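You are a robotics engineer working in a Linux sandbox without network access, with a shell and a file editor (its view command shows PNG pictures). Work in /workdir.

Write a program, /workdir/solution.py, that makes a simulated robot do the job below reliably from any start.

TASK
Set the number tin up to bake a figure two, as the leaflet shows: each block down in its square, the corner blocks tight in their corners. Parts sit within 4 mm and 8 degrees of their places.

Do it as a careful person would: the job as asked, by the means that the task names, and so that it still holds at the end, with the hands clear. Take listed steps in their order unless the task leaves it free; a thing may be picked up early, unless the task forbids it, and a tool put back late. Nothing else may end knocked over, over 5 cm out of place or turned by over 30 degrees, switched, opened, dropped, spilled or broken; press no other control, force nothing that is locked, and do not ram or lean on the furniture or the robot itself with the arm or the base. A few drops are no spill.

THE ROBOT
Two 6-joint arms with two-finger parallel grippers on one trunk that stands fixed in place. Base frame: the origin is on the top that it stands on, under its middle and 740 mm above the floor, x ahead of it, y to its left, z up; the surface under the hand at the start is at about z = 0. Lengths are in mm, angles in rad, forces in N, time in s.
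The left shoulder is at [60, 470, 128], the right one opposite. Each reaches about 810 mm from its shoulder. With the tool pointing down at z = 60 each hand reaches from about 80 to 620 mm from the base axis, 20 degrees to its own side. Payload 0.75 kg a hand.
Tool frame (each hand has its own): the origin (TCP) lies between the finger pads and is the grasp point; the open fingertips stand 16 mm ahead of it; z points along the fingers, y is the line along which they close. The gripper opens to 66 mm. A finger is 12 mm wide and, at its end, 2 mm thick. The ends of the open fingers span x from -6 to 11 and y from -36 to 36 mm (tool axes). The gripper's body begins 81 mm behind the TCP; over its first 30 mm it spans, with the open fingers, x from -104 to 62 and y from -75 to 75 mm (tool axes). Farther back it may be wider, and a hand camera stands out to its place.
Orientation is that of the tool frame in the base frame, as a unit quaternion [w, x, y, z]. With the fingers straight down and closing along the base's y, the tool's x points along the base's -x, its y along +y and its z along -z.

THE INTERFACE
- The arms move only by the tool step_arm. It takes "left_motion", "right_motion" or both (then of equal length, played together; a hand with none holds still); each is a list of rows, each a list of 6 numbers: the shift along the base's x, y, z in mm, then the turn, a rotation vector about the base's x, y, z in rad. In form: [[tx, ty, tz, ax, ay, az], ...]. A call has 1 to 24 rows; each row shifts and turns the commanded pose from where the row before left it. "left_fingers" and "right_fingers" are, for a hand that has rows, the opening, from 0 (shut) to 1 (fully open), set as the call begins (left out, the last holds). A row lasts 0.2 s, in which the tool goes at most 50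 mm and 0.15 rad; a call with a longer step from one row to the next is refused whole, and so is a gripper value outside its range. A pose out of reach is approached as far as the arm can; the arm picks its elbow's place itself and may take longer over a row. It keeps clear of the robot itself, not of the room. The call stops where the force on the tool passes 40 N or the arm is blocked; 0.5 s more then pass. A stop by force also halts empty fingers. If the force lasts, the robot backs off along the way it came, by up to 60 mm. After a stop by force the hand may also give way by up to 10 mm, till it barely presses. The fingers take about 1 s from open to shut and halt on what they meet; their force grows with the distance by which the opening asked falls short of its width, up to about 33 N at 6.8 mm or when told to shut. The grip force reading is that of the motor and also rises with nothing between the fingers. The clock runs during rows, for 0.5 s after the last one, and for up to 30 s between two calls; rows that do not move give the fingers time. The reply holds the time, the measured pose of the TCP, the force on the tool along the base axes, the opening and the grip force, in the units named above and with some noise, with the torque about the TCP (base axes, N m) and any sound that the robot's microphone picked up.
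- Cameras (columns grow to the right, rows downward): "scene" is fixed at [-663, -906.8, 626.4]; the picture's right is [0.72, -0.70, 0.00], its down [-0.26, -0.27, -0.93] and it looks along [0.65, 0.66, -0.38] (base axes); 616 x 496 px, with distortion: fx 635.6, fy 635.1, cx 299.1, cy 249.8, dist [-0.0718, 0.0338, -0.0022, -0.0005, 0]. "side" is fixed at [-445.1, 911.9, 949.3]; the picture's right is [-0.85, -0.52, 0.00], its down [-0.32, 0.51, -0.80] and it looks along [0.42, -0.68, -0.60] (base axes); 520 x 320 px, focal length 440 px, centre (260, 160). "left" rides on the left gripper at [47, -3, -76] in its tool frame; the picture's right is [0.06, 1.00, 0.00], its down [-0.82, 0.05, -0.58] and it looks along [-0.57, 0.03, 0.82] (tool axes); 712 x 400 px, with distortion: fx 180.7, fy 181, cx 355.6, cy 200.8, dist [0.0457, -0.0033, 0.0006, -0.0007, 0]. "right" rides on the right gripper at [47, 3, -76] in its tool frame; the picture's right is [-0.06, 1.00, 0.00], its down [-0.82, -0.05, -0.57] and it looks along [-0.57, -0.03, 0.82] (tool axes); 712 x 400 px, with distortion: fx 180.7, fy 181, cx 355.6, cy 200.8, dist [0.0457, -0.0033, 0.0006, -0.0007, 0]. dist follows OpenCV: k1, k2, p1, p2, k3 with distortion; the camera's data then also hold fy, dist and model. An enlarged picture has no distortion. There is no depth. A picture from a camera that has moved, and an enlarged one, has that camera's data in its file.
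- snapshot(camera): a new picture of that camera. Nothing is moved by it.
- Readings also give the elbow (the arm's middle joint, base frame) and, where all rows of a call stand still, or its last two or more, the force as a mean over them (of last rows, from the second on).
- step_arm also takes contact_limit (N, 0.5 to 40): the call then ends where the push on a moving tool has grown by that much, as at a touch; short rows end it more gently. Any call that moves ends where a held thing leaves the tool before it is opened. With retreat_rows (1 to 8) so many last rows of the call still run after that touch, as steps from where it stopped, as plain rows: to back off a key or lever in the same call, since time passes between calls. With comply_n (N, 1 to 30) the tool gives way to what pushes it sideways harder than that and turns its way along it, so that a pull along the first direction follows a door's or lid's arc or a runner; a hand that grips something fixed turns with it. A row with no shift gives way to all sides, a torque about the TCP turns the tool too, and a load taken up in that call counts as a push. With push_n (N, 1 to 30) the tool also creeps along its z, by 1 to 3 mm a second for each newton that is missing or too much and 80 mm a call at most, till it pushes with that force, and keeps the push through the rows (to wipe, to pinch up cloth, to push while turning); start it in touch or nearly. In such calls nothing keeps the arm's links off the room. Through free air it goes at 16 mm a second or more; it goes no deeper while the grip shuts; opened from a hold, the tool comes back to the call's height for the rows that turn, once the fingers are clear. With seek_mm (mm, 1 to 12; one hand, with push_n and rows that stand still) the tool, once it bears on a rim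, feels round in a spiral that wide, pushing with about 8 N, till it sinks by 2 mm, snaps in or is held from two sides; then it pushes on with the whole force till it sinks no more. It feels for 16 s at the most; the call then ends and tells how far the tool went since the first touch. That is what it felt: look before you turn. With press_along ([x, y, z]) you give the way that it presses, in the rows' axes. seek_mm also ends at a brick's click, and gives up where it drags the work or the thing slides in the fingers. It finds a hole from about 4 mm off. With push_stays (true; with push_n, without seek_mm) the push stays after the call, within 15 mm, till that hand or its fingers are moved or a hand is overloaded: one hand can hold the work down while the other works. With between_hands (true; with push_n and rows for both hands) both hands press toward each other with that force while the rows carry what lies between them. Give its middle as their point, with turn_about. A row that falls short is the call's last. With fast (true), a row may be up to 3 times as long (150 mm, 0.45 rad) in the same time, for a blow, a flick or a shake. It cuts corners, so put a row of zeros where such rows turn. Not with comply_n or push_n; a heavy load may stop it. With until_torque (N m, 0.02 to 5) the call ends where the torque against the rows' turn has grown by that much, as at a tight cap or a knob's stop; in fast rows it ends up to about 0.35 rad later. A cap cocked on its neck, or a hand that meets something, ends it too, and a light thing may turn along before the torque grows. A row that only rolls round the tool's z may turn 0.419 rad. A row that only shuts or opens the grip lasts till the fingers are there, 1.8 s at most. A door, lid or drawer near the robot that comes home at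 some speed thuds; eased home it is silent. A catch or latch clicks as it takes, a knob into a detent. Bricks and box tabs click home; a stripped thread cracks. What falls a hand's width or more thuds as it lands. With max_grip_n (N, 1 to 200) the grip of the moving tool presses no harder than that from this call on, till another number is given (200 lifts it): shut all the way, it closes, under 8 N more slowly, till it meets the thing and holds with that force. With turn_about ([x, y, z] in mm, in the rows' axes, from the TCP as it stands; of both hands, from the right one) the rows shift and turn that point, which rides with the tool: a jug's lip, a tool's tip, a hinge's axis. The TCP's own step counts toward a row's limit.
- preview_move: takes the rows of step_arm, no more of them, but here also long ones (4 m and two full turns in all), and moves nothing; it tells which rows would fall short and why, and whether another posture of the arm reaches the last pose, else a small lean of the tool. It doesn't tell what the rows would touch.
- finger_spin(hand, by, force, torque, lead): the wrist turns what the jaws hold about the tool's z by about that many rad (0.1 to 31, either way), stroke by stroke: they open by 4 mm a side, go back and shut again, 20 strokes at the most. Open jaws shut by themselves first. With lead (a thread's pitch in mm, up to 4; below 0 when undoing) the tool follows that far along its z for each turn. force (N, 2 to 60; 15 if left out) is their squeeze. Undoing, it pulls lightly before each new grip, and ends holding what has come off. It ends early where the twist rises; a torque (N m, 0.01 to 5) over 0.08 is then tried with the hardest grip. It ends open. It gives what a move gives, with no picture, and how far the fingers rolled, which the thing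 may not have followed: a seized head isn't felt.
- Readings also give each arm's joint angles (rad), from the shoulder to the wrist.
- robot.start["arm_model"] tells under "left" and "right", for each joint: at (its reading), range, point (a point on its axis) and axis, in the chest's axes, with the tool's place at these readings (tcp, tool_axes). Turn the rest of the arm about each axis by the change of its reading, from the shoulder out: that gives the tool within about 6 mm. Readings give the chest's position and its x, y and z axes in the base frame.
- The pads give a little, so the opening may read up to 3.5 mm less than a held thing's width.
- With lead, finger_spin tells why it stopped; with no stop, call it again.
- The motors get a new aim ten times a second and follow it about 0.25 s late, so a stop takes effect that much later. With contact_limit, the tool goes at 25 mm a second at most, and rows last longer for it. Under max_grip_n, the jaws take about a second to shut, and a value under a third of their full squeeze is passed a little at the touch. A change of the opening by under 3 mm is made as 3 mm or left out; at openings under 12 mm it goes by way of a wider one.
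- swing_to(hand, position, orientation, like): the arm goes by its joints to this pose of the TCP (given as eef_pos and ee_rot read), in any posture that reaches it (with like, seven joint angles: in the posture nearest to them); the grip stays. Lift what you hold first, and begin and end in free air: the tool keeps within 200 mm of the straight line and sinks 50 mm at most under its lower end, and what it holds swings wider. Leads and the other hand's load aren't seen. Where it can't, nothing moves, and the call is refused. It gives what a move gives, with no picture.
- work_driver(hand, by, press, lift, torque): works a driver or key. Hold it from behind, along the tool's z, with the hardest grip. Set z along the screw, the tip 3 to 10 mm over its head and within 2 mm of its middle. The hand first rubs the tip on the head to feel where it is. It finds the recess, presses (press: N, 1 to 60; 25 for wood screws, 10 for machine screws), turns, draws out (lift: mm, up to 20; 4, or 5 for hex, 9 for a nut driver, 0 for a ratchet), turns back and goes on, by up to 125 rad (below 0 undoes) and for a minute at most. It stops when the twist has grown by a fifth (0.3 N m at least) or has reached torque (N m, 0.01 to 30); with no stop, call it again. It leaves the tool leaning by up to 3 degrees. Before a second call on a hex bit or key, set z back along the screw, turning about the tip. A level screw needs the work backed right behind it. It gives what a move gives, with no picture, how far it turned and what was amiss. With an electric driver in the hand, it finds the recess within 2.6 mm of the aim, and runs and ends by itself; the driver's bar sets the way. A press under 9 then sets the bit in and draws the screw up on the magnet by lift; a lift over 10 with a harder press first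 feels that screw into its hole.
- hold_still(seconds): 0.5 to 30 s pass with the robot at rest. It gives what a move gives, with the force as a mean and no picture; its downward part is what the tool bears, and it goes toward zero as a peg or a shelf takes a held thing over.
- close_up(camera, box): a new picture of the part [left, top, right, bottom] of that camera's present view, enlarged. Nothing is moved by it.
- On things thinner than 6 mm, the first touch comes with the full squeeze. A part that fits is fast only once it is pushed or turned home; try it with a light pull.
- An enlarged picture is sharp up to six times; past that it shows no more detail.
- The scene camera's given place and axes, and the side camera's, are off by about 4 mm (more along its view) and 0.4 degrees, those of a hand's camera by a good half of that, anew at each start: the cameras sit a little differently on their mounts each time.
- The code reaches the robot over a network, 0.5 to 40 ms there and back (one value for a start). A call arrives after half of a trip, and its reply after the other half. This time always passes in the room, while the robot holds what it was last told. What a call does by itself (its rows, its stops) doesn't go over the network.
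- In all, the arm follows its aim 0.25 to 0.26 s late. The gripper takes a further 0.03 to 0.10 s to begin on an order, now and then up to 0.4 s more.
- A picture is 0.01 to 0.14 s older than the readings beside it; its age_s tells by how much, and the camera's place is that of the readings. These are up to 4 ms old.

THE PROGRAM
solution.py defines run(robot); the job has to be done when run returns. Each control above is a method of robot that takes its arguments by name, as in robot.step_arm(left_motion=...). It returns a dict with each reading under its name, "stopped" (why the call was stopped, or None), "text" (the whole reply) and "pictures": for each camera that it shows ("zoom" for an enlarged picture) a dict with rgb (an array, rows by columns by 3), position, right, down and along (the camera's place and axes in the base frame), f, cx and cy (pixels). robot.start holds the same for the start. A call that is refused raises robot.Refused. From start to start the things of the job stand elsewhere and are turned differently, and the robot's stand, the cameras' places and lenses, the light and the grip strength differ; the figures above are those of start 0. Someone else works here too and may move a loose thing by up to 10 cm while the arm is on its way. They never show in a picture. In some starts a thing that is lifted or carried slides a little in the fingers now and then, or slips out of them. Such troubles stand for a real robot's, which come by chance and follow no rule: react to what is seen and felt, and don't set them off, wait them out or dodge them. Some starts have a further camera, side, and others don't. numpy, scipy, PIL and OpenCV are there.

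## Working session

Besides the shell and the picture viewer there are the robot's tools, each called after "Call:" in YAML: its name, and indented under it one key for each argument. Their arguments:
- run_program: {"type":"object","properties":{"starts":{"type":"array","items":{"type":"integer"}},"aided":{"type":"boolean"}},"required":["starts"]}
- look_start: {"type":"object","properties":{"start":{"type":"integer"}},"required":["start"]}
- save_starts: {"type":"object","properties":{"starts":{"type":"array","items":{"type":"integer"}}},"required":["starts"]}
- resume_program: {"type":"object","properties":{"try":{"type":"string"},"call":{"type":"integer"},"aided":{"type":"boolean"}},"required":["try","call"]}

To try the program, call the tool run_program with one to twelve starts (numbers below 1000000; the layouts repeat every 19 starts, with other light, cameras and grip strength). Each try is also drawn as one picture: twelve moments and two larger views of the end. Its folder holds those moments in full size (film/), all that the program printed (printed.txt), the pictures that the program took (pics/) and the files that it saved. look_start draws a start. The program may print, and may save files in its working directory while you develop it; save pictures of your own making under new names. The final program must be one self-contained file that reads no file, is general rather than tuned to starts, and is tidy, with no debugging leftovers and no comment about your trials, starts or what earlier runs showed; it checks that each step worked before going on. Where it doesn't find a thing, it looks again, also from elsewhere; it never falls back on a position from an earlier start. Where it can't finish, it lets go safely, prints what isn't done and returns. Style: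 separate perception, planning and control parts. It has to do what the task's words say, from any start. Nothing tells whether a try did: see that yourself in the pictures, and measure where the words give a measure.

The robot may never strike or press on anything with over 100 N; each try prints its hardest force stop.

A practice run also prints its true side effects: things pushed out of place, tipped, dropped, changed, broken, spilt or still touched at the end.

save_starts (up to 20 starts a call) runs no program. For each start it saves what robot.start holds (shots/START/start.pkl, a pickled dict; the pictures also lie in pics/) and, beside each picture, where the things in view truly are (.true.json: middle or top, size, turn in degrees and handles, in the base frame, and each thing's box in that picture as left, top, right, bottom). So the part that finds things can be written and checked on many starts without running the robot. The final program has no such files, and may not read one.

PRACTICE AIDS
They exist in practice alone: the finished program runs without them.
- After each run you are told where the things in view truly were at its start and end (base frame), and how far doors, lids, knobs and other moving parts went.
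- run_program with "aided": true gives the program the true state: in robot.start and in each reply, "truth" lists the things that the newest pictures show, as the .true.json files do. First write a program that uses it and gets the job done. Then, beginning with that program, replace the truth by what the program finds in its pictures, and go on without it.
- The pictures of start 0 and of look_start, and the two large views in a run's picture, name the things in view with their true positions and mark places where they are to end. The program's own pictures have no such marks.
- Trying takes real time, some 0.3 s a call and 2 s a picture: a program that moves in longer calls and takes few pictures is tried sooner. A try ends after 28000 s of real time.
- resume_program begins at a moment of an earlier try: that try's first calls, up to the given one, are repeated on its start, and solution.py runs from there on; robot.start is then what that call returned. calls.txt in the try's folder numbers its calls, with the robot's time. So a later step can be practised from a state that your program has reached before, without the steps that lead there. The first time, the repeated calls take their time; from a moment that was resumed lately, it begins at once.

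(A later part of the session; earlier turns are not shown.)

```bash
cd /workdir/dev; cat p2_see.py
```

```text
# ======================================================================================
# Perception
# ======================================================================================

TINT_LIMIT = 0.06       # a block's colour begins here
DARK = 22               # below this brightness a picture tells neither colours nor edges for sure
SOFT_EDGE = 1.7         # by how many mm the shading may shift a rounded edge within the outline
DIRECTIONS = 8          # of the edges that a search tells apart


def sample(image, pixels):
    """The image's values at fractional pixels, which come in an array of rows."""
    pixels = pixels.astype(np.float32)
    return cv2.remap(image, pixels[..., 0], pixels[..., 1], cv2.INTER_LINEAR,
                     borderMode=cv2.BORDER_REPLICATE)


class Bias:
    """By how much a hand is really off what its motors tell.

    sag turns it and rise lifts it in the base frame; offset shifts its fingers before its camera.
    """

    def __init__(self):
        self.sag, self.rise, self.offset = np.eye(3), 0.0, np.zeros(3)
        self.levelled_at = None     # the reading at which sag and rise were last found
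        self.first = None           # what they were found to be the first time

    def true(self, reading):
        """Where the fingers are at a reading of the tool's pose."""
        return pose(reading[..., :3, 3] + self.rise * Z,
                    self.sag @ reading[..., :3, :3]) @ pose(self.offset)

    def as_read(self, tool):
        tool = tool @ pose(-self.offset)
        return pose(tool[..., :3, 3] - self.rise * Z, self.sag.T @ tool[..., :3, :3])

    def doubt(self, reading):
        """0 where the hand was last levelled, and up to 1 far from there."""
        if self.levelled_at is None:
            return 1.0
        shift, spin = difference(self.levelled_at, reading)
        return min(length(shift) / 250 + length(spin) / 1.5, 1.0)

    def level(self, reading, seen):
        """Takes up that a thing seen at this pose stands level on the table; returns its pose."""
        before_hand = inverse(self.true(reading)) @ seen
        self.sag = turn_between(seen[:3, 2], Z) @ self.sag
        self.rise -= (self.true(reading) @ before_hand)[2, 3]
        self.levelled_at, self.first = reading, self.first or (self.sag, self.rise)
        return self.true(reading) @ before_hand

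    def forget(self):
        """Goes back to what was found the first time."""
        if self.first:
            (self.sag, self.rise), self.levelled_at = self.first, None


class View:
    """A picture of a hand's camera, with where the hand and its fingers were."""

    def __init__(self, picture, reading, opening, bias, white=None):
        axes = np.c_[picture["right"], picture["down"], picture["along"]]
        camera = pose(picture["position"], Rotation.from_matrix(axes).as_matrix())
        self.mount = inverse(reading) @ camera
        self.reading, self.opening, self.bias = reading, opening, bias
        self.focal = np.array([picture["f"], picture.get("fy", picture["f"])])
        self.centre = np.array([picture["cx"], picture["cy"]])
        self.distortion = picture.get("dist")
        self.rgb = np.asarray(picture["rgb"], np.float32)
        self.size = np.array(self.rgb.shape[1::-1])
        self.white = self.find_white() if white is None else white
        self.locate()

    def locate(self):
        """Places tool and camera by what is now known of the hand's bias."""
        self.tool = self.bias.true(self.reading)
        self.camera = self.tool @ pose(-self.bias.offset) @ self.mount
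        self.eye = self.camera[:3, 3]
        self.fingers = Thing(fingers_shape(round(self.opening)), self.tool)
        self.free = ~self.cover([self.fingers], round(self.focal[0] / 60))

    def find_white(self):
        """The colour that grey things have in this picture."""
        colours = self.rgb[::3, ::3].reshape(-1, 3) + 1
        light = colours.mean(1)
        plain = (np.ptp(colours, axis=1) < 0.25 * light) & (light > 60) & (light < 240)
        return np.median(colours[plain] / light[plain, None], 0) if plain.any() else np.ones(3)

    @cached_property
    def tint(self):
        """Above 0 where the picture is pink, below 0 where it is teal."""
        red, green, _ = cv2.split(cv2.GaussianBlur(self.rgb / self.white, (0, 0), 0.8))
        return ((red - green) / (red + green + 30)).astype(np.float32)

    @cached_property
    def vivid(self):
        """The pixels that can show nothing grey."""
        return np.abs(self.tint) > 2.5 * TINT_LIMIT

    @cached_property
    def brightness(self):
        return cv2.GaussianBlur(self.rgb, (0, 0), 1.0).max(2)

    @cached_property
    def edge_distances(self):
        """For each direction, how many pixels away the nearest edge of that direction is."""
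        smooth = cv2.GaussianBlur(self.rgb, (0, 0), 1.0)
        across, down = cv2.Sobel(smooth, -1, 1, 0), cv2.Sobel(smooth, -1, 0, 1)
        edges = cv2.Canny(across.astype(np.int16), down.astype(np.int16), 10, 22, L2gradient=True)
        slope = np.arctan2(2 * dot(across, down), dot(across, across) - dot(down, down)) / 2
        step = np.pi / DIRECTIONS
        return np.array([cv2.distanceTransform(
            np.uint8((edges == 0) | (np.abs(wrap(slope + np.pi / 2 - i * step, np.pi)) > step)),
            cv2.DIST_L2, 3) for i in range(DIRECTIONS)])

    def project(self, points):
        local = (points - self.eye) @ self.camera[:3, :3]
        flat = local[..., :2] / np.maximum(local[..., 2:], 1e-3)
        if self.distortion is not None:
            k1, k2, p1, p2, _ = self.distortion
            x, y = flat[..., 0], flat[..., 1]
            r = np.minimum(x * x + y * y, 6.5)
            gain = 1 + k1 * r + k2 * r * r
            flat = np.stack([x * gain + 2 * p1 * x * y + p2 * (r + 2 * x * x),
                             y * gain + 2 * p2 * x * y + p1 * (r + 2 * y * y)], -1)
        return flat * self.focal + self.centre

    def scale(self, point):
        """Pixels to the mm at a point."""
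        return self.focal[0] / max((point - self.eye) @ self.camera[:3, 2], 30.0)

    def frames(self, pixels, margin=3):
        return np.all((pixels >= margin) & (pixels < self.size - 1 - margin), -1)

    def cells(self, pixels):
        """The rows and columns to look pixels up with."""
        whole = np.clip(pixels + 0.5, 0, self.size - 1).astype(int)
        return whole[..., 1], whole[..., 0]

    def sees(self, points, obstacles=()):
        seen = self.frames(self.project(points))
        for thing in (self.fingers, *obstacles):
            if seen.any():
                seen[seen] = ~thing.hides(self.eye, points[seen], 1.0 if thing is self.fingers else 0.3)
        return seen

    def would_show(self, points, obstacles):
        """Whether a block at each of these points would be near enough and in full view."""
        clear = np.all([self.sees(points + 30 * way) for way in compass(4)], 0)
        return clear & self.sees(points, obstacles) & (length(points - self.eye) < 500)

    def cover(self, things, grow=0):
        """The pixels that these things take up, with a margin of so many more."""
        mask = np.zeros(self.size[::-1], np.uint8)
        for thing in things:
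            for solid in thing.shape.solids:
                points = apply(thing.pose, solid.wire)
                points = points[(points - self.eye) @ self.camera[:3, 2] > 5]
                if len(points) > 2:
                    pixels = np.clip(self.project(points), -20000, 20000).round().astype(np.int32)
                    cv2.fillConvexPoly(mask, cv2.convexHull(pixels), 1)
        return cv2.dilate(mask, np.ones((2 * grow + 1,) * 2, np.uint8)) > 0


@dataclass
class Fit:
    """A thing's pose as a picture shows it."""
    pose: np.ndarray
    hits: int           # line points that lie on a line of the picture
    support: float      # their share of those that should show

    @property
    def merit(self):
        return self.hits * self.support


@dataclass
class Matches:
    """Points on a shape's lines, and where across those lines a picture has them."""
    points: np.ndarray
    across: np.ndarray      # directions in the picture
    gaps: np.ndarray        # pixels along those
    found: np.ndarray
    weights: np.ndarray     # less on lines that are seen end on or lie in the dark
    reach: np.ndarray       # pixels that were searched

    def __add__(self, other):
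        return Matches(*map(np.concatenate, zip(astuple(self), astuple(other)))) if other else self


def match_lines(view, shape, at, obstacles, reach):
    """Looks across each line of a shape at this pose, reach mm far, for its picture."""
    lines = shape.lines_from(apply(inverse(at), view.eye))
    points = apply(at, lines[0])
    seen = view.frames(view.project(points)) if obstacles is None else view.sees(points, obstacles)
    if shape is TIN:
        seen &= ~view.vivid[view.cells(view.project(points))] & ((lines[3] != RIM) | (reach < 2.3))
    if not seen.any():
        return None
    points, (_, tangents, outward, kinds, outline) = points[seen], (a[seen] for a in lines)
    pixels, scale = view.project(points), view.scale(points.mean(0))
    run = (view.project(points + 0.3 * rotate(at, tangents)) - pixels) / 0.3
    along = unit(run)
    across = along[:, ::-1] * (-1, 1)
    inward = dot(view.project(points + 0.3 * rotate(at, outward)) - pixels, across) < 0
    across[inward] *= -1

    soft = (kinds == EDGE) & ~outline
    reach = np.maximum(2.0, scale * np.where(soft, max(reach, SOFT_EDGE), reach))
    step = 0.5 if reach.max() < 7 else 1.0
    rims = kinds == RIM         # the light streaks on them are wiped out, gleam pixels to each side
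    gleam = 1.3 * view.scale(points[rims].mean(0)) if rims.any() else 0
    span = np.ceil(reach.max() + 4 + gleam)
    offsets = np.arange(-span, span + 0.1, step)
    track = pixels[:, None] + across[:, None] * offsets[:, None]
    colours = np.mean([sample(view.rgb, track + side * along[:, None]) for side in (-1, 0, 1)], 0)
    colours[rims] = grey_opening(colours[rims], (1, 2 * round(gleam / step) + 1, 1))
    slopes = gaussian_filter1d(colours, 0.9 / step, 1, order=1) / step
    response = np.where(np.isin(kinds, (SHADE, RIM))[:, None], slopes.mean(2), length(slopes) / 1.5)
    ridges, width = kinds == RIDGE, max(1.1, 0.6 * scale) / step
    response[ridges] = -gaussian_filter1d(colours[ridges].mean(2), width, 1, order=2) * width ** 2
    found, favour = response > 1.5, 1
    if isinstance(shape, BlockShape):
        response = np.sqrt(response)
        tints = shape.tint * sample(view.tint, track)
        fading = -gaussian_filter1d(np.clip(tints, 0, 2.5 * TINT_LIMIT), 1.2 / step, 1, order=1) / step
        favour = 1 + 100 * (outline & (reach > 3))[:, None] * np.maximum(fading, 0) / np.maximum(response, 1)
        # An outline lies where the block's colour ends, not beyond a dark gap.
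        colour = gaussian_filter1d(shape.tint * (colours / view.white) @ (1, -1, 0), 0.7 / step, 1)
        kept = np.roll(colour / np.maximum(np.maximum.accumulate(colour, 1), 4), round(2 / step), 1)
        kept = np.where(outline[:, None], np.clip(kept / 0.6, 0, 1), 1)
        favour = favour * kept
        found &= np.roll(tints > TINT_LIMIT / 2, round(2 / step), 1) & (kept > 0.2)
    found &= (response >= np.roll(response, 1, 1)) & (response >= np.roll(response, -1, 1))
    distance = offsets / reach[:, None]
    worth = np.where(found & (np.abs(distance) <= 1), response * favour, 0)
    rows, best = np.arange(len(points)), np.argmax(worth * np.exp(-0.5 * distance ** 2), 1)
    before, peak, after = (response[rows, best + i] for i in (-1, 0, 1))
    between = np.clip(0.5 * (before - after) / np.minimum(before - 2 * peak + after, -1e-6), -1, 1)
    found = worth[rows, best] > 0
    lit = found | (sample(view.brightness, track[:, np.abs(offsets) <= 4]).max(1) > DARK)
    weights = np.clip(length(run) / scale, 0.2, 1) * np.where(lit, 1, 0.2)
    return Matches(points, across, offsets[best] + step * between, found, weights, reach)


def fit_shape(view, shape, guess, obstacles, reach, leeway, riders=()):
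    """Moves a shape from a guessed pose till its lines lie on those of the picture.

    reach (mm) is how far the lines are first looked for. leeway tells how far the guess may
    be off: in mm along, and in rad about, the base's three axes. With obstacles None, not
    even the fingers count as hiding anything. riders are things in the shape's frame that
    go along with it and help with their lines.
    """
    at, stiffness = guess, np.diag(1 / np.asarray(leeway, float) ** 2)
    middle = shape.points.mean(0)
    for stage in (*(reach * 0.6 ** np.arange(np.log(1.2 / reach) / np.log(0.6))), 1.0, 0.8):
        aboard = [Thing(rider.shape, at @ rider.pose) for rider in riders]
        lines = own = match_lines(view, shape, at, obstacles + aboard if aboard else obstacles, stage)
        if own is None:
            return Fit(at, 0, 0.0)
        for rider in aboard:
            others = [Thing(shape, at), *obstacles, *(other for other in aboard if other is not rider)]
            lines = lines + match_lines(view, rider.shape, rider.pose, others, stage)
        pivot = apply(at, middle)
        pixels, slack = view.project(lines.points), lines.reach / 4
        pull = np.stack([dot(view.project(lines.points + 0.1 * axis) - pixels, lines.across)
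                         for axis in np.eye(3)], -1) / 0.1
        rows = np.c_[pull, np.cross(lines.points - pivot, pull)]
        moved = np.r_[pivot - apply(guess, middle), difference(guess, at)[1]]
        misses = lines.gaps / 2
        for _ in range(6):
            weights = lines.found * lines.weights / (slack ** 2 + misses ** 2) / 2
            change = np.linalg.solve(rows.T @ (rows * weights[:, None]) + stiffness,
                                     rows.T @ (weights * lines.gaps) - stiffness @ moved)
            misses = lines.gaps - rows @ change
        at = shifted(turned(at, change[3:], pivot), change[:3])
    hits = own.weights @ (own.found & (np.abs(misses) < 2 * slack)[:len(own.found)])
    return Fit(at, round(hits), hits / own.weights.sum())


def line_scores(view, shape, poses, blocked, tolerance, every=4):
    """For each pose, how many line points have an edge of the picture near, and how many show."""
    points, tangents = shape.points[::every], shape.tangents[::every]
    near, showing = np.zeros((2, len(poses)))
    for i in range(0, len(poses), 2000):
        some = poses[i:i + 2000]
        eyes = np.einsum("nji,nj->ni", some[:, :3, :3], view.eye - some[:, :3, 3])
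        pixels = view.project(apply(some, points))
        run = view.project(apply(some, points + tangents)) - pixels
        direction = np.round(np.arctan2(run[..., 1], run[..., 0]) * DIRECTIONS / np.pi).astype(int)
        cells = view.cells(pixels)
        shows = shape.facing(eyes)[0][:, ::every] & view.frames(pixels) & ~blocked[cells]
        limit = max(2.0, tolerance * view.scale(some[:, :3, 3].mean(0)))
        distance = view.edge_distances[(direction % DIRECTIONS, *cells)]
        near[i:i + 2000] = np.sum(shows * np.maximum(1 - distance / limit, 0), 1)
        showing[i:i + 2000] = shows.sum(1)
    return near, showing


def best_apart(poses, scores, points, count, apart):
    """The best poses, of which no two put all the points within so many mm of each other."""
    order = np.argsort(-scores)[:4000]
    placed, chosen = apply(poses[order], points), []
    while len(order) and len(chosen) < count:
        chosen.append(poses[order[0]])
        far = length(placed - placed[0]).max(1) > apart
        order, placed = order[far], placed[far]
    return chosen


def find_flat(view, shape, places, yaws, obstacles, tolerance, leeway):
    """Searches for a thing that stands level on the table at one of these places."""
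    spots = np.c_[places, np.zeros(len(places))]
    poses = pose(spots[:, None], about(Z, yaws)[None]).reshape(-1, 4, 4)
    blocked = ~view.free | view.vivid | view.cover(obstacles)
    near, showing = line_scores(view, shape, poses, blocked, tolerance, len(shape.points) // 100)
    guesses = best_apart(poses, near / (showing + 20), shape.corners, 8, 2 * tolerance)
    fits = [fit_shape(view, shape, guess, obstacles, 2 * tolerance, leeway) for guess in guesses]
    return polished(view, shape, best_fit(fits), obstacles, leeway)


def best_fit(fits):
    return max(fits, key=lambda fit: fit.merit)


def polished(view, shape, fit, obstacles, leeway):
    """A fit made anew from where it ended, for as long as that makes it better."""
    while (again := fit_shape(view, shape, fit.pose, obstacles, 6, leeway)).merit > 1.03 * fit.merit:
        fit = again
    return fit
```

```bash
cd /workdir/dev; cat p3_find.py p4_plan.py
```

```text
def find_fingers(views):
    """How far the fingers lie from where the views have them, in the tool's frame."""
    fits = [fit_shape(view, view.fingers.shape, view.tool, None, 7, (4, 4, 4, 1e-4, 1e-4, 1e-4))
            for view in views]
    offsets = [apply(inverse(view.tool), fit.pose[:3, 3])
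               for view, fit in zip(views, fits) if fit.support > 0.75]
    return np.median(offsets, 0) if offsets else np.zeros(3)


def on_right_squares(view, fit, obstacles, leeway):
    """Shifts a fit of the tin by whole squares, for as long as that makes it better."""
    while True:
        other = best_fit([fit_shape(view, TIN, fit.pose @ pose(PITCH * way), obstacles, 6, leeway)
                          for way in compass(4)])
        if other.merit <= 1.03 * fit.merit:
            return fit
        fit = polished(view, TIN, other, obstacles, leeway)


def find_tin(view, obstacles):
    """Searches all that the picture shows of the table for the tin."""
    places = grid(np.arange(80, 520, 8), np.arange(-300, 300, 8))
    places = places[view.frames(view.project(np.c_[places, np.zeros(len(places))]))]
    if not len(places):
        return None
    leeway = (30, 30, 10, 0.1, 0.1, 0.1)
    fit = find_flat(view, TIN, places, np.arange(-40, 41, 4) * DEG, obstacles, 8, leeway)
    fit = on_right_squares(view, fit, obstacles, leeway)
    print(f"      tin anywhere hits {fit.hits} support {fit.support:.2f} at {fit.pose[:3, 3].round()}")  #dev
    return fit if fit.support > 0.6 and fit.hits > 120 and tilt_of(fit.pose) < 12 * DEG else None


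def find_tin_again(view, last, obstacles, placed):
    """Finds the tin, with the blocks that are placed in it, within half a square of its last pose."""
    doubt = view.bias.doubt(view.reading)
    leeway = np.array([2, 2, 1.2, 0.008, 0.008, 0.015]) + doubt * np.array([6, 6, 4, 0.03, 0.03, 0.03])
    riders = [Thing(block.shape, inverse(last) @ block.pose) for block in placed]
    fit = fit_shape(view, TIN, last, obstacles, 3.5, leeway, riders)
    if fit.support < 0.85:
        print(f"      tin near hits {fit.hits} support {fit.support:.2f} doubt {doubt:.2f}")  #dev
        steps = np.arange(-24, 25, 4)
        far = find_flat(view, TIN, last[:2, 3] + grid(steps, steps),
                        yaw_of(last) + np.arange(-8, 9, 2) * DEG, obstacles + placed, 4, 2 * leeway)
        for other in (fit_shape(view, TIN, far.pose, obstacles, 3.5, leeway, riders), far):
            if other.merit > (1.3 - 0.25 * doubt) * fit.merit:
                fit = other
    print(f"      tin hits {fit.hits} support {fit.support:.2f} moved {(fit.pose[:3, 3] - last[:3, 3]).round(1)} {(difference(last, fit.pose)[1] / DEG).round(1)}")  #dev
    return fit if fit.support > min(0.55 + doubt / 2, 0.65) and fit.hits > 12 + 30 * doubt else None


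def find_leaflet(view, tin):
    """Searches beyond the head end of the tin for the leaflet."""
    places = tin.pose[:2, 3] + grid(np.arange(130, 330, 10), np.arange(-200, 201, 10))
    fit = find_flat(view, LEAFLET, places, np.arange(-30, 31, 3) * DEG, [tin], 10,
                    (20, 20, 3, 0.01, 0.01, 0.1))
    return fit if fit.support > 0.45 and fit.hits > 30 else None


@lru_cache
def search_attitudes(shape):
    """Rotations of a block, from likely to unlikely: resting, leaning, and all of them."""
    def spun(downs, count):
        spins = about(Z, np.arange(count) * 2 * np.pi / count)
        return [spins @ turn_between(down, -Z) for down in downs]

    def without_twins(attitudes):
        likeness = [np.einsum("nij,ij->n", attitudes, twin[:3, :3] @ turn([0.1, 0.2, 0.3]))
                    for twin in shape.symmetries]
        return attitudes[np.argmax(likeness, 0) == 0]

    heights, angles = np.linspace(-0.99, 0.99, 90), 2.4 * np.arange(90)
    sphere = np.c_[np.sqrt(1 - heights ** 2)[:, None] * np.c_[np.cos(angles), np.sin(angles)], heights]
    kinds = shape.resting_attitudes(36), spun(0.27 * compass(6) - Z, 28), spun(sphere, 20)
    return [without_twins(np.vstack(kind)) for kind in kinds]


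class BlockSearch:
    """Finds the blocks of one shape in one picture, one after the other."""

    def __init__(self, view, shape, obstacles):
        self.view, self.shape, self.obstacles = view, shape, list(obstacles)
        self.coloured = shape.tint * view.tint > TINT_LIMIT
        self.bare = ~self.coloured & (view.brightness > DARK)

    def cover(self, *shapes, grow=0):
        return self.view.cover([thing for thing in self.obstacles if thing.shape in shapes], grow)

    def all(self, level, thorough):
        """The blocks, other than the obstacles, that rest at about this height."""
        view, found = self.view, []
        spots = grid(*(np.arange(-450, 450, 3) + middle for middle in view.eye[:2]), [level + 22])
        spots = spots[(spots[:, 0] > -80) & (spots[:, 0] < 700) & (np.abs(spots[:, 1]) < 525)]
        spots = spots[view.frames(view.project(spots))]
        spots = spots[self.coloured[view.cells(view.project(spots))]]
        spots = spots[view.sees(spots, [thing for thing in self.obstacles if thing.shape is LEAFLET])]
        while len(spots):
            left = np.uint8(self.coloured & view.free & ~self.cover(SQUARE, CORNER, grow=2))
            depth = cv2.distanceTransform(left, cv2.DIST_L2, 3)[view.cells(view.project(spots))]
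            depth /= view.focal[0] / ((spots - view.eye) @ view.camera[:3, 2])
            if depth.max() < 7:
                break
            apart = length(spots - spots[np.argmax(depth)])
            fit = self.best_at(spots[(apart < 36) & (depth > 3)], level, thorough)
            if fit is not None:
                found.append(Thing(self.shape, fit.pose))
                self.obstacles.append(found[-1])
            spots = spots[apart > (6 if fit else 25)]
        return found

    def best_at(self, spots, level, thorough):
        best, most = None, 0.55
        for attitudes in search_attitudes(self.shape)[:3 if thorough else 2]:
            if most < 0.8:
                for fit in self.fits_at(spots[::1 + len(attitudes) // 400], level, attitudes):
                    worth = self.worth(fit)
                    if worth > most and self.stands_out(fit):
                        best, most = fit, worth
        return best

    def stands_out(self, fit):
        """Whether the colour ends round a fit, as it does not on a coloured floor."""
        block = [Thing(self.shape, fit.pose)]
        inner, outer = (self.view.cover(block, round(mm * self.view.scale(block[0].middle))) for mm in (4, 12))
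        around = outer & ~inner & self.view.free & ~self.cover(self.shape, grow=2)
        return np.sum(self.coloured & around) <= 0.6 * around.sum()

    def fits_at(self, spots, level, attitudes):
        """Fits from the likeliest poses that have the block's middle on the rays to these spots."""
        view, shape = self.view, self.shape
        heights = level - np.min(attitudes[:, 2] @ (shape.corners - shape.middle).T, 1)
        shares = (heights - view.eye[2]) / (spots[0, 2] - view.eye[2])
        middles = view.eye + shares[:, None, None] * (spots - view.eye)
        poses = pose(middles - (attitudes @ shape.middle)[:, None], attitudes[:, None]).reshape(-1, 4, 4)
        blocked = ~view.free | self.cover(SQUARE, CORNER)
        allowed = self.coloured | blocked | self.cover(TIN)
        pixels = view.project(apply(poses, shape.inside))
        poses = poses[np.sum(view.frames(pixels) & ~allowed[view.cells(pixels)], 1) <= 1]
        if not len(poses):
            return []
        near, showing = line_scores(view, shape, poses, blocked, 4.5, 3)
        guesses = best_apart(poses, near / (showing + 8), shape.inside, 12, 7)
        return [self.refit(guess, 5, (10, 10, 5, 0.2, 0.2, 0.2)) for guess in guesses]

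    def refit(self, guess, reach, leeway=None):
        """leeway is as for fit_shape; left out, it grows with the reach."""
        leeway = leeway or (2 * reach, 2 * reach, 5, *[0.025 * reach] * 3)
        return fit_shape(self.view, self.shape, guess, self.obstacles, reach, leeway)

    def refits(self, guess):
        return [self.refit(guess, reach) for reach in (2, 4, 7)]

    def best_of(self, fits, head_start=0.0):
        """The pose of the worthiest fit, and its worth. Of nearly equal ones the first is taken."""
        worths = np.array([self.worth(fit) for fit in fits])
        print("        worths", worths.round(2)) if head_start else None  #dev
        best = np.argmax(worths > worths.max() - 0.025) if worths[0] < worths.max() - head_start else 0
        return fits[best].pose, worths[best]

    def worth(self, fit):
        """Near 1 for a fit whose lines are all there and that is coloured all over."""
        thing, view = Thing(self.shape, fit.pose), self.view
        pixels = np.argwhere(view.cover([thing])[::4, ::4] & view.free[::4, ::4])[:, ::-1] * 4
        if len(pixels) < 10 or thing.lowest < -22:
            return 0.0
        grey = pixels[self.bare[pixels[:, 1], pixels[:, 0]]]
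        rays = np.c_[(grey - view.centre) / view.focal, np.ones(len(grey))] @ view.camera[:3, :3].T
        depth = (thing.middle - view.eye) @ view.camera[:3, 2]
        bare = view.sees(view.eye + depth * rays, self.obstacles).sum() / len(pixels)
        inside = apply(fit.pose, self.shape.inside)
        sunk = max([0] + [-other.distance(inside).min() for other in self.obstacles])
        return 1.08 * fit.support * fit.hits / (fit.hits + 12) - 3 * max(bare - 0.04, 0) - 0.05 * sunk


class Scene:
    """What is known of the things on the table."""

    def __init__(self, fixtures):
        self.fixtures, self.tin, self.leaflet = fixtures, None, None
        self.blocks = []        # all that are known and not in a hand
        self.placed = {}        # those of them that were seen to sit in a place, by place

    def things(self, without=None):
        return [thing for thing in (self.tin, self.leaflet, *self.blocks)
                if thing is not None and thing is not without]

    def obstacles(self, without=None):
        return self.fixtures + self.things(without)

    def loose(self, shape=None):
        return [block for block in self.blocks
                if block not in self.placed.values() and shape in (None, block.shape)]

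    def loosen(self, block):
        self.placed = {place: other for place, other in self.placed.items() if other is not block}

    def drop(self, block):
        """Forgets a block."""
        self.loosen(block)
        self.blocks = [other for other in self.blocks if other is not block]

    def in_tin(self, at):
        """A pose in the tin's frame."""
        return inverse(self.tin.pose) @ at

    def holds(self, point, margin=0.0):
        """Whether a point lies over the tin's floor, or within a margin of it."""
        apart = np.abs(apply(inverse(self.tin.pose), point)[:2])
        return np.all(apart - margin < (2.5 * PITCH, 1.5 * PITCH))

    def missing(self):
        """The shapes of which fewer blocks are known than the figure takes."""
        return [shape for shape in (SQUARE, CORNER)
                if sum(block.shape is shape for block in self.blocks) < 4]

    def take_tin(self, view, fit):
        """Levels the hand by the tin, and moves what is in and by the tin along with it."""
        seen = view.bias.level(view.reading, fit.pose)
        view.locate()
        if self.tin is not None:
            along = [block for block in self.blocks if self.holds(block.middle)]
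            if self.leaflet is not None and length(seen[:3, 3] - self.tin.pose[:3, 3]) < 35:
                along.append(self.leaflet)
            for thing in along:
                thing.pose = seen @ self.in_tin(thing.pose)
        self.tin = Thing(TIN, seen)

    def see_tin(self, view, load=None, anywhere=False, least=0.0):
        """Whether the picture shows the tin with at least this support; brings it up to date."""
        held = [Thing(load.shape, view.tool @ load.pose)] if load else []
        fit = find_tin(view, held) if anywhere else find_tin_again(
            view, self.tin.pose, self.loose() + held, list(self.placed.values()))
        if fit is None or fit.support < least:
            return False
        self.take_tin(view, fit)
        return True

    def shown_share(self, view, block):
        """How much of a block the picture should show."""
        points = block.shape.lines_from(apply(inverse(block.pose), view.eye))[0]
        return view.sees(apply(block.pose, points[::3]), self.things(block)).mean()

    def see_block(self, view, block, least=0.6):
        """Whether the picture shows a block about where it was; brings its pose up to date."""
        search = BlockSearch(view, block.shape, self.things(block))
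        seen, worth = search.best_of(search.refits(block.pose))
        print(f"      {block.shape.name} at {block.middle.round(0)} worth {worth:.2f} moved {(seen[:3, 3] - block.pose[:3, 3]).round(1)} {(difference(block.pose, seen)[1] / DEG).round(1)}")  #dev
        if worth > least:
            block.pose = seen
        return worth > least

    def see_seated(self, view, block, place):
        """Like see_block, for a block at a place in the tin: it lies flat there, or tipped up by a rib."""
        search = BlockSearch(view, block.shape, self.things(block))
        seat = block.shape.nearest_twin(self.tin.pose @ place.pose, block.pose)[0]
        flat = max((search.refit(seat, reach, (2, 2, 0.2, 0.003, 0.003, 0.03)) for reach in (2.5, 5)),
                   key=search.worth)
        guesses = (seat @ pose(3 * side + 1.4 * Z, turn(np.cross(side, Z) * 3.4 * DEG)) for side in compass(4))
        tipped = [search.refit(guess, 2.5, (2, 2, 0.5, 0.03, 0.03, 0.03)) for guess in guesses]
        tipped = [fit for fit in tipped if place.has_room_for(self.in_tin(fit.pose))]
        seen, worth = search.best_of([flat, *tipped], 0.06)
        if worth > 0.55:
            block.pose = seen
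        return worth > 0.55

    def tells_of(self, view, block):
        """Blocks in the tin are only told apart in a picture that was matched to the tin."""
        among = self.holds(block.middle) or any(length(other.middle - block.middle) < 28
                                                for other in self.placed.values())
        return not among or view.bias.doubt(view.reading) < 0.02

    def see_blocks(self, view, thorough=False):
        """Brings the loose blocks in a picture up to date and adds new ones; returns those seen."""
        seen, unseen = [], {}
        for block in filter(lambda block: self.tells_of(view, block), self.loose()):
            shown = self.shown_share(view, block)
            if shown > 0.4 and self.see_block(view, block, 0.72):
                seen.append(block)
            else:
                unseen[block] = shown
        self.blocks = [block for block in self.blocks if block not in unseen]
        found = []
        for level in (5.0, TIN_RIM) if thorough else (5.0,):
            for shape in (SQUARE, CORNER):
                found += BlockSearch(view, shape, self.things() + found).all(level, thorough)
        found = [block for block in found if self.tells_of(view, block)]
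        for block, shown in unseen.items():
            same = [new for new in found if new.shape is block.shape
                    and length(new.middle - block.middle) < 30]
            if same:
                block.pose = block.shape.nearest_twin(same[0].pose, block.pose)[0]
                found.remove(same[0])
                seen.append(block)
            if same or shown < 0.75:
                self.blocks.append(block)
            print(f"      unseen {block.shape.name} {block.middle.round(0)} tilt {tilt_of(block.pose) / DEG:.0f} shown {shown:.2f} again {bool(same)}") if shown >= 0.4 or same else None  #dev
        for new in found:  #dev
            print(f"      new {new.shape.name} {new.middle.round(0)} tilt {tilt_of(new.pose) / DEG:.0f}")  #dev
        self.blocks += found
        return seen + found

    def see_held(self, view, load, steady=True):
        """Whether the picture shows the load, a block in the tool's frame; brings it up to date.

        A steady load is taken to be where it was unless it clearly looks otherwise.
        """
        search, last = BlockSearch(view, load.shape, self.things()), view.tool @ load.pose
        same = search.refit(last, 1.5, (0.6, 0.6, 0.6, 0.01, 0.01, 0.01))
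        seen, worth = search.best_of([same, *search.refits(last)], 0.06 * steady)
        if worth < 0.6:
            print(f"      held near worth {worth:.2f}")  #dev
            pad = apply(view.tool, PAD)
            spins = rotate(view.tool, grid([0], np.arange(-90, 91, 10), (-12, 0, 12)) * DEG)
            swung = search.best_of([search.refit(turned(last, spin, pad), 6) for spin in spins])
            if swung[1] > max(worth + 0.15, 0.68):
                seen, worth = swung
        moved = difference(load.pose, inverse(view.tool) @ seen)  #dev
        print(f"      held worth {worth:.2f} moved {moved[0].round(1)} {(moved[1] / DEG).round(1)}")  #dev
        if worth > 0.5:
            load.pose = inverse(view.tool) @ seen
        return worth > 0.5

# ======================================================================================
# Planning
# ======================================================================================

DOWN = np.diag([-1.0, 1.0, -1.0])           # the tool pointing down and closing along y
CAMERA = np.array([47.0, 0.0, -76.0])       # the hand's camera, in the tool's frame
CAMERA_AXES = np.array([[0, -0.82, -0.57], [1, 0, 0], [0, -0.57, 0.82]])
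SIGHT = unit([-0.1, 0.0, 1.0])              # the middle of what the fingers leave it to see
KNOB_OPENING = 38.0                         # of the fingers on their way round a knob
KNOB_GRIP = 58.5                            # how high on a block they hold it
CARRY = 98.0                                # the height of a carried block's underside
OVER_RIBS = 10.5                            # and its height just before it is set down
NUDGE = 48.0                                # how far the fingers go to push a block away
POST_ROOM = 85.0                            # between an arm and the post in the robot's middle
BASE_ROOM = 165.0                           # that a gripper should keep from its own arm's axis

JOINT_LOW = np.array([-2.9, -1.2, 0.3, -2.0, 0.3, -2.85])
JOINT_HIGH = np.array([2.9, 1.33, 2.7, 2.0, 2.12, 2.85])


class Hand:
    """An arm's geometry, and its hand's bias.

    The joints are counted alike for both arms: swing, lean, bend, roll, pitch and spin.
    """

    def __init__(self, side, model, chest):
        points = np.array(model["point"], float)
        self.side, self.outward = side, np.sign(points[1, 1]) * Y
        self.shoulder = points[1] + chest
        self.upper, self.fore = length(points[3] - points[1]), length(points[5] - points[3])
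        self.wrist = length(model["tcp"] - points[5])
        self.bias = Bias()
        self.mishaps = []       # poses of the tool at which a step went wrong

    def reading_at(self, joints):
        swing, lean, bend, roll, pitch, spin = np.moveaxis(joints, -1, 0)
        upper = about(Z, swing) @ about(Y, lean)
        fore = upper @ about(Y, bend)
        tool = fore @ about(Z, roll) @ about(Y, pitch) @ about(Z, spin)
        return pose(self.shoulder + self.upper * upper[..., 2] + self.fore * fore[..., 2]
                    + self.wrist * tool[..., 2], tool)

    def joints_at(self, reading):
        wrist = reading[..., :3, 3] - self.wrist * reading[..., :3, 2] - self.shoulder
        swing = np.arctan2(wrist[..., 1], wrist[..., 0])
        bend = np.arccos(np.clip((dot(wrist, wrist) - self.upper ** 2 - self.fore ** 2)
                                 / (2 * self.upper * self.fore), -1, 1))
        lean = angle_between(wrist, Z) - np.arctan2(self.fore * np.sin(bend),
                                                    self.upper + self.fore * np.cos(bend))
        rest = about(Y, -lean - bend) @ about(Z, -swing) @ reading[..., :3, :3]
        return np.stack([swing, lean, bend, np.arctan2(rest[..., 1, 2], rest[..., 0, 2]),
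                         np.arccos(np.clip(rest[..., 2, 2], -1, 1)),
                         np.arctan2(rest[..., 2, 1], -rest[..., 2, 0])], -1)

    def tool_at(self, joints):
        return self.bias.true(self.reading_at(joints))

    def joints_for(self, tool):
        return self.joints_at(self.bias.as_read(tool))

    def strain(self, tool):
        """How awkward poses of the tool are for the arm; infinite where they are out of reach."""
        joints = self.joints_for(tool)
        foot = self.shoulder[:2]
        span = apply(tool, -self.wrist * Z)[..., :2] - foot
        post = length(foot + np.clip(-span @ foot / dot(span, span), 0, 1)[..., None] * span)
        margins = np.concatenate([np.minimum(joints - JOINT_LOW, JOINT_HIGH - joints),
                                  (post[..., None] - POST_ROOM) / 200], -1)
        base = length(apply(tool, GRIPPER_ENDS)[..., :2] - foot).min(-1)
        cost = (np.sum(np.maximum(1 - margins / 0.3, 0) ** 2, -1) + 0.5 * joints[..., 3] ** 2
                + 0.2 * np.maximum(BASE_ROOM - base, 0))
        for mishap in self.mishaps:
            apart = (tool - mishap)[..., :3, :] / (0.7, 0.7, 0.7, 50)
            cost = cost + 2 * np.exp(-np.sum(apart ** 2, (-1, -2)))
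        return np.where(margins.min(-1) > 0, cost, np.inf)


def skin(xs, ys, zs, step=22):
    """Points all over the surface of a box."""
    spans = [np.linspace(a, b, int(np.ceil((b - a) / step)) + 1) for a, b in (xs, ys, zs)]
    points = grid(*spans)
    return points[np.any((points == points[0]) | (points == points[-1]), 1)]


GRIPPER_BODY = np.vstack([
    skin((-24, 30), (-75, 75), (-92, -63)),         # the fingers' rail
    skin((40, 62), (-12, 12), (-88, -66)),          # the camera
    skin((-30, 30), (-24, 24), (-225, -100), 32),   # the motors up to the wrist
    skin((-112, -60), (-22, 22), (-130, -90))])     # the housing opposite the camera
GRIPPER_ENDS = np.array([(0, 0, 0), CAMERA, (0, 60, -80), (0, -60, -80), (-90, 0, -110), (0, 0, -200)])

FINGER = fingers_shape(0).solids[0].wire
GRIPPER = np.vstack([FINGER, FINGER * (1, -1, 1), GRIPPER_BODY])
GRIPPER_SIDES = np.repeat((0.5, -0.5, 0), (len(FINGER), len(FINGER), len(GRIPPER_BODY)))
GRIPPER_ROOM = np.where(GRIPPER_SIDES, 2 + 0.08 * (FINGER_TIP - GRIPPER[:, 2]), 9.0)


def gripper_points(tools, openings):
    """Points all over the gripper, for each of these poses and openings."""
    apart = np.multiply.outer(openings, GRIPPER_SIDES)
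    return apply(tools, GRIPPER) + apart[..., None] * tools[..., None, :3, 1]


def robot_itself(hands):
    """The post in the middle and the bases of the arms."""
    ring = compass(12)
    solids = [Solid.prism(48 * ring, 0, 105),
              Solid(np.vstack([24 * ring + (0, 0, 100), 24 * ring + (-190, 0, 600)]))]
    for hand in hands:
        foot = hand.shoulder * (1, 1, 0)
        solids += [Solid.prism(foot + 108 * ring, 0, 12), Solid.prism(foot + 72 * ring, 0, 80),
                   Solid.prism(foot + 50 * ring, 0, 420)]
    return [Thing(Shape([solid], lines_of(solid, 500, 0)), np.eye(4)) for solid in solids]


def room_around(points, things, floor=0.0, enough=25.0):
    """How far points are from the floor and from the nearest thing, if nearer than enough."""
    flat = points.reshape(-1, 3)
    room = np.minimum(flat[:, 2] - floor, enough)
    for thing in things:
        corners = apply(thing.pose, thing.shape.corners)
        near = np.flatnonzero(flat[:, 2] < corners[:, 2].max() + enough)
        for axis in (1, 0):
            values, span = flat[near, axis], corners[:, axis]
            near = near[(values > span.min() - enough) & (values < span.max() + enough)]
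        room[near] = np.minimum(room[near], thing.distance(flat[near]))
    return room.reshape(points.shape[:-1])


def gripper_room(tools, openings, things, floor=0.0):
    """By how many mm the gripper has more room than it needs, at each of these poses."""
    return np.min(room_around(gripper_points(tools, openings), things, floor) - GRIPPER_ROOM, -1)


def crowding(room):
    return np.where(room < 0, np.inf, 2 * np.maximum(1 - room / 8, 0) ** 2)


def tool_attitudes(tilts, count=24):
    """The tool turned all round the upright, and tilted about the line along which it closes.

    At a tilt above 0 its camera is on the lower side. Returns the rotations and their tilts.
    """
    azimuth, tilt = grid(np.arange(count) * 2 * np.pi / count, np.array(tilts) * DEG).T
    return about(Z, azimuth) @ DOWN @ about(Y, -tilt), tilt


def plan_look(hand, now, target, distance, things, lowest=120.0, prefer=None):
    """A pose of the tool from which its camera sees a point from above, or None."""
    attitudes, _ = tool_attitudes((-15, 0, 10, 20, 30, 40, 50))
    tools = pose(target - attitudes @ (CAMERA + distance * SIGHT), attitudes)
    way = np.abs(hand.joints_for(tools) - hand.joints_for(now)).max(1)
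    cost = (hand.strain(tools) + (angle_between(attitudes @ SIGHT, -Z) / 0.4) ** 2 + 0.3 * way
            + crowding(gripper_room(tools, FULL_OPENING, things) - 8))
    if prefer is not None:
        cost += 8 * angle_between(attitudes[:, :, 0] * (1, 1, 0), prefer) ** 2
    cost[tools[:, 2, 3] < lowest] = np.inf
    return tools[np.argmin(cost)] if np.isfinite(cost.min()) else None


def plan_travel(hand, now, goal, opening, load, things):
    """The joints along a clear way between two poses; load is a thing in the tool's frame."""
    def way_over(stops):
        joints = hand.joints_for(np.array(stops))
        legs = [np.linspace(a, b, 2 + int(np.abs(b - a).max() / 0.03))[1:]
                for a, b in zip(joints, joints[1:])]
        return np.vstack([joints[:1], *legs])

    def least_room(joints):
        tools = hand.tool_at(joints)
        room = gripper_room(tools, opening, things)
        if load is not None:
            carried = apply(tools @ load.pose, load.shape.wire)
            room = np.minimum(room, room_around(carried, things).min(1) - 3)
        return np.min(room - np.minimum(min(room[0], room[-1]) - 2, 5))

    routes = [[now, goal]]
    routes += [[now, raised(hand, now, by), raised(hand, goal, by), goal] for by in (25, 60, 110)]
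    routes.append([now, raised(hand, now, 60), resting_pose(hand), raised(hand, goal, 60), goal])
    return next((way for way in map(way_over, routes) if least_room(way) >= 0), None)


def raised(hand, tool, by):
    """The tool higher up, and as far to a side as the arm needs it to be to get there."""
    offsets = np.vstack([0 * X, *(far * compass(12) for far in (15, 30, 60, 100))])
    tools = shifted(tool, by * Z + offsets)
    costs = hand.strain(tools) + length(offsets) / 10
    return tools[np.argmin(costs)] if np.isfinite(costs.min()) else tool


def resting_pose(hand):
    """High up at the hand's own side, out of the other one's way."""
    return pose(hand.shoulder * (1, 1, 0) + (230, 0, 290), DOWN)
```

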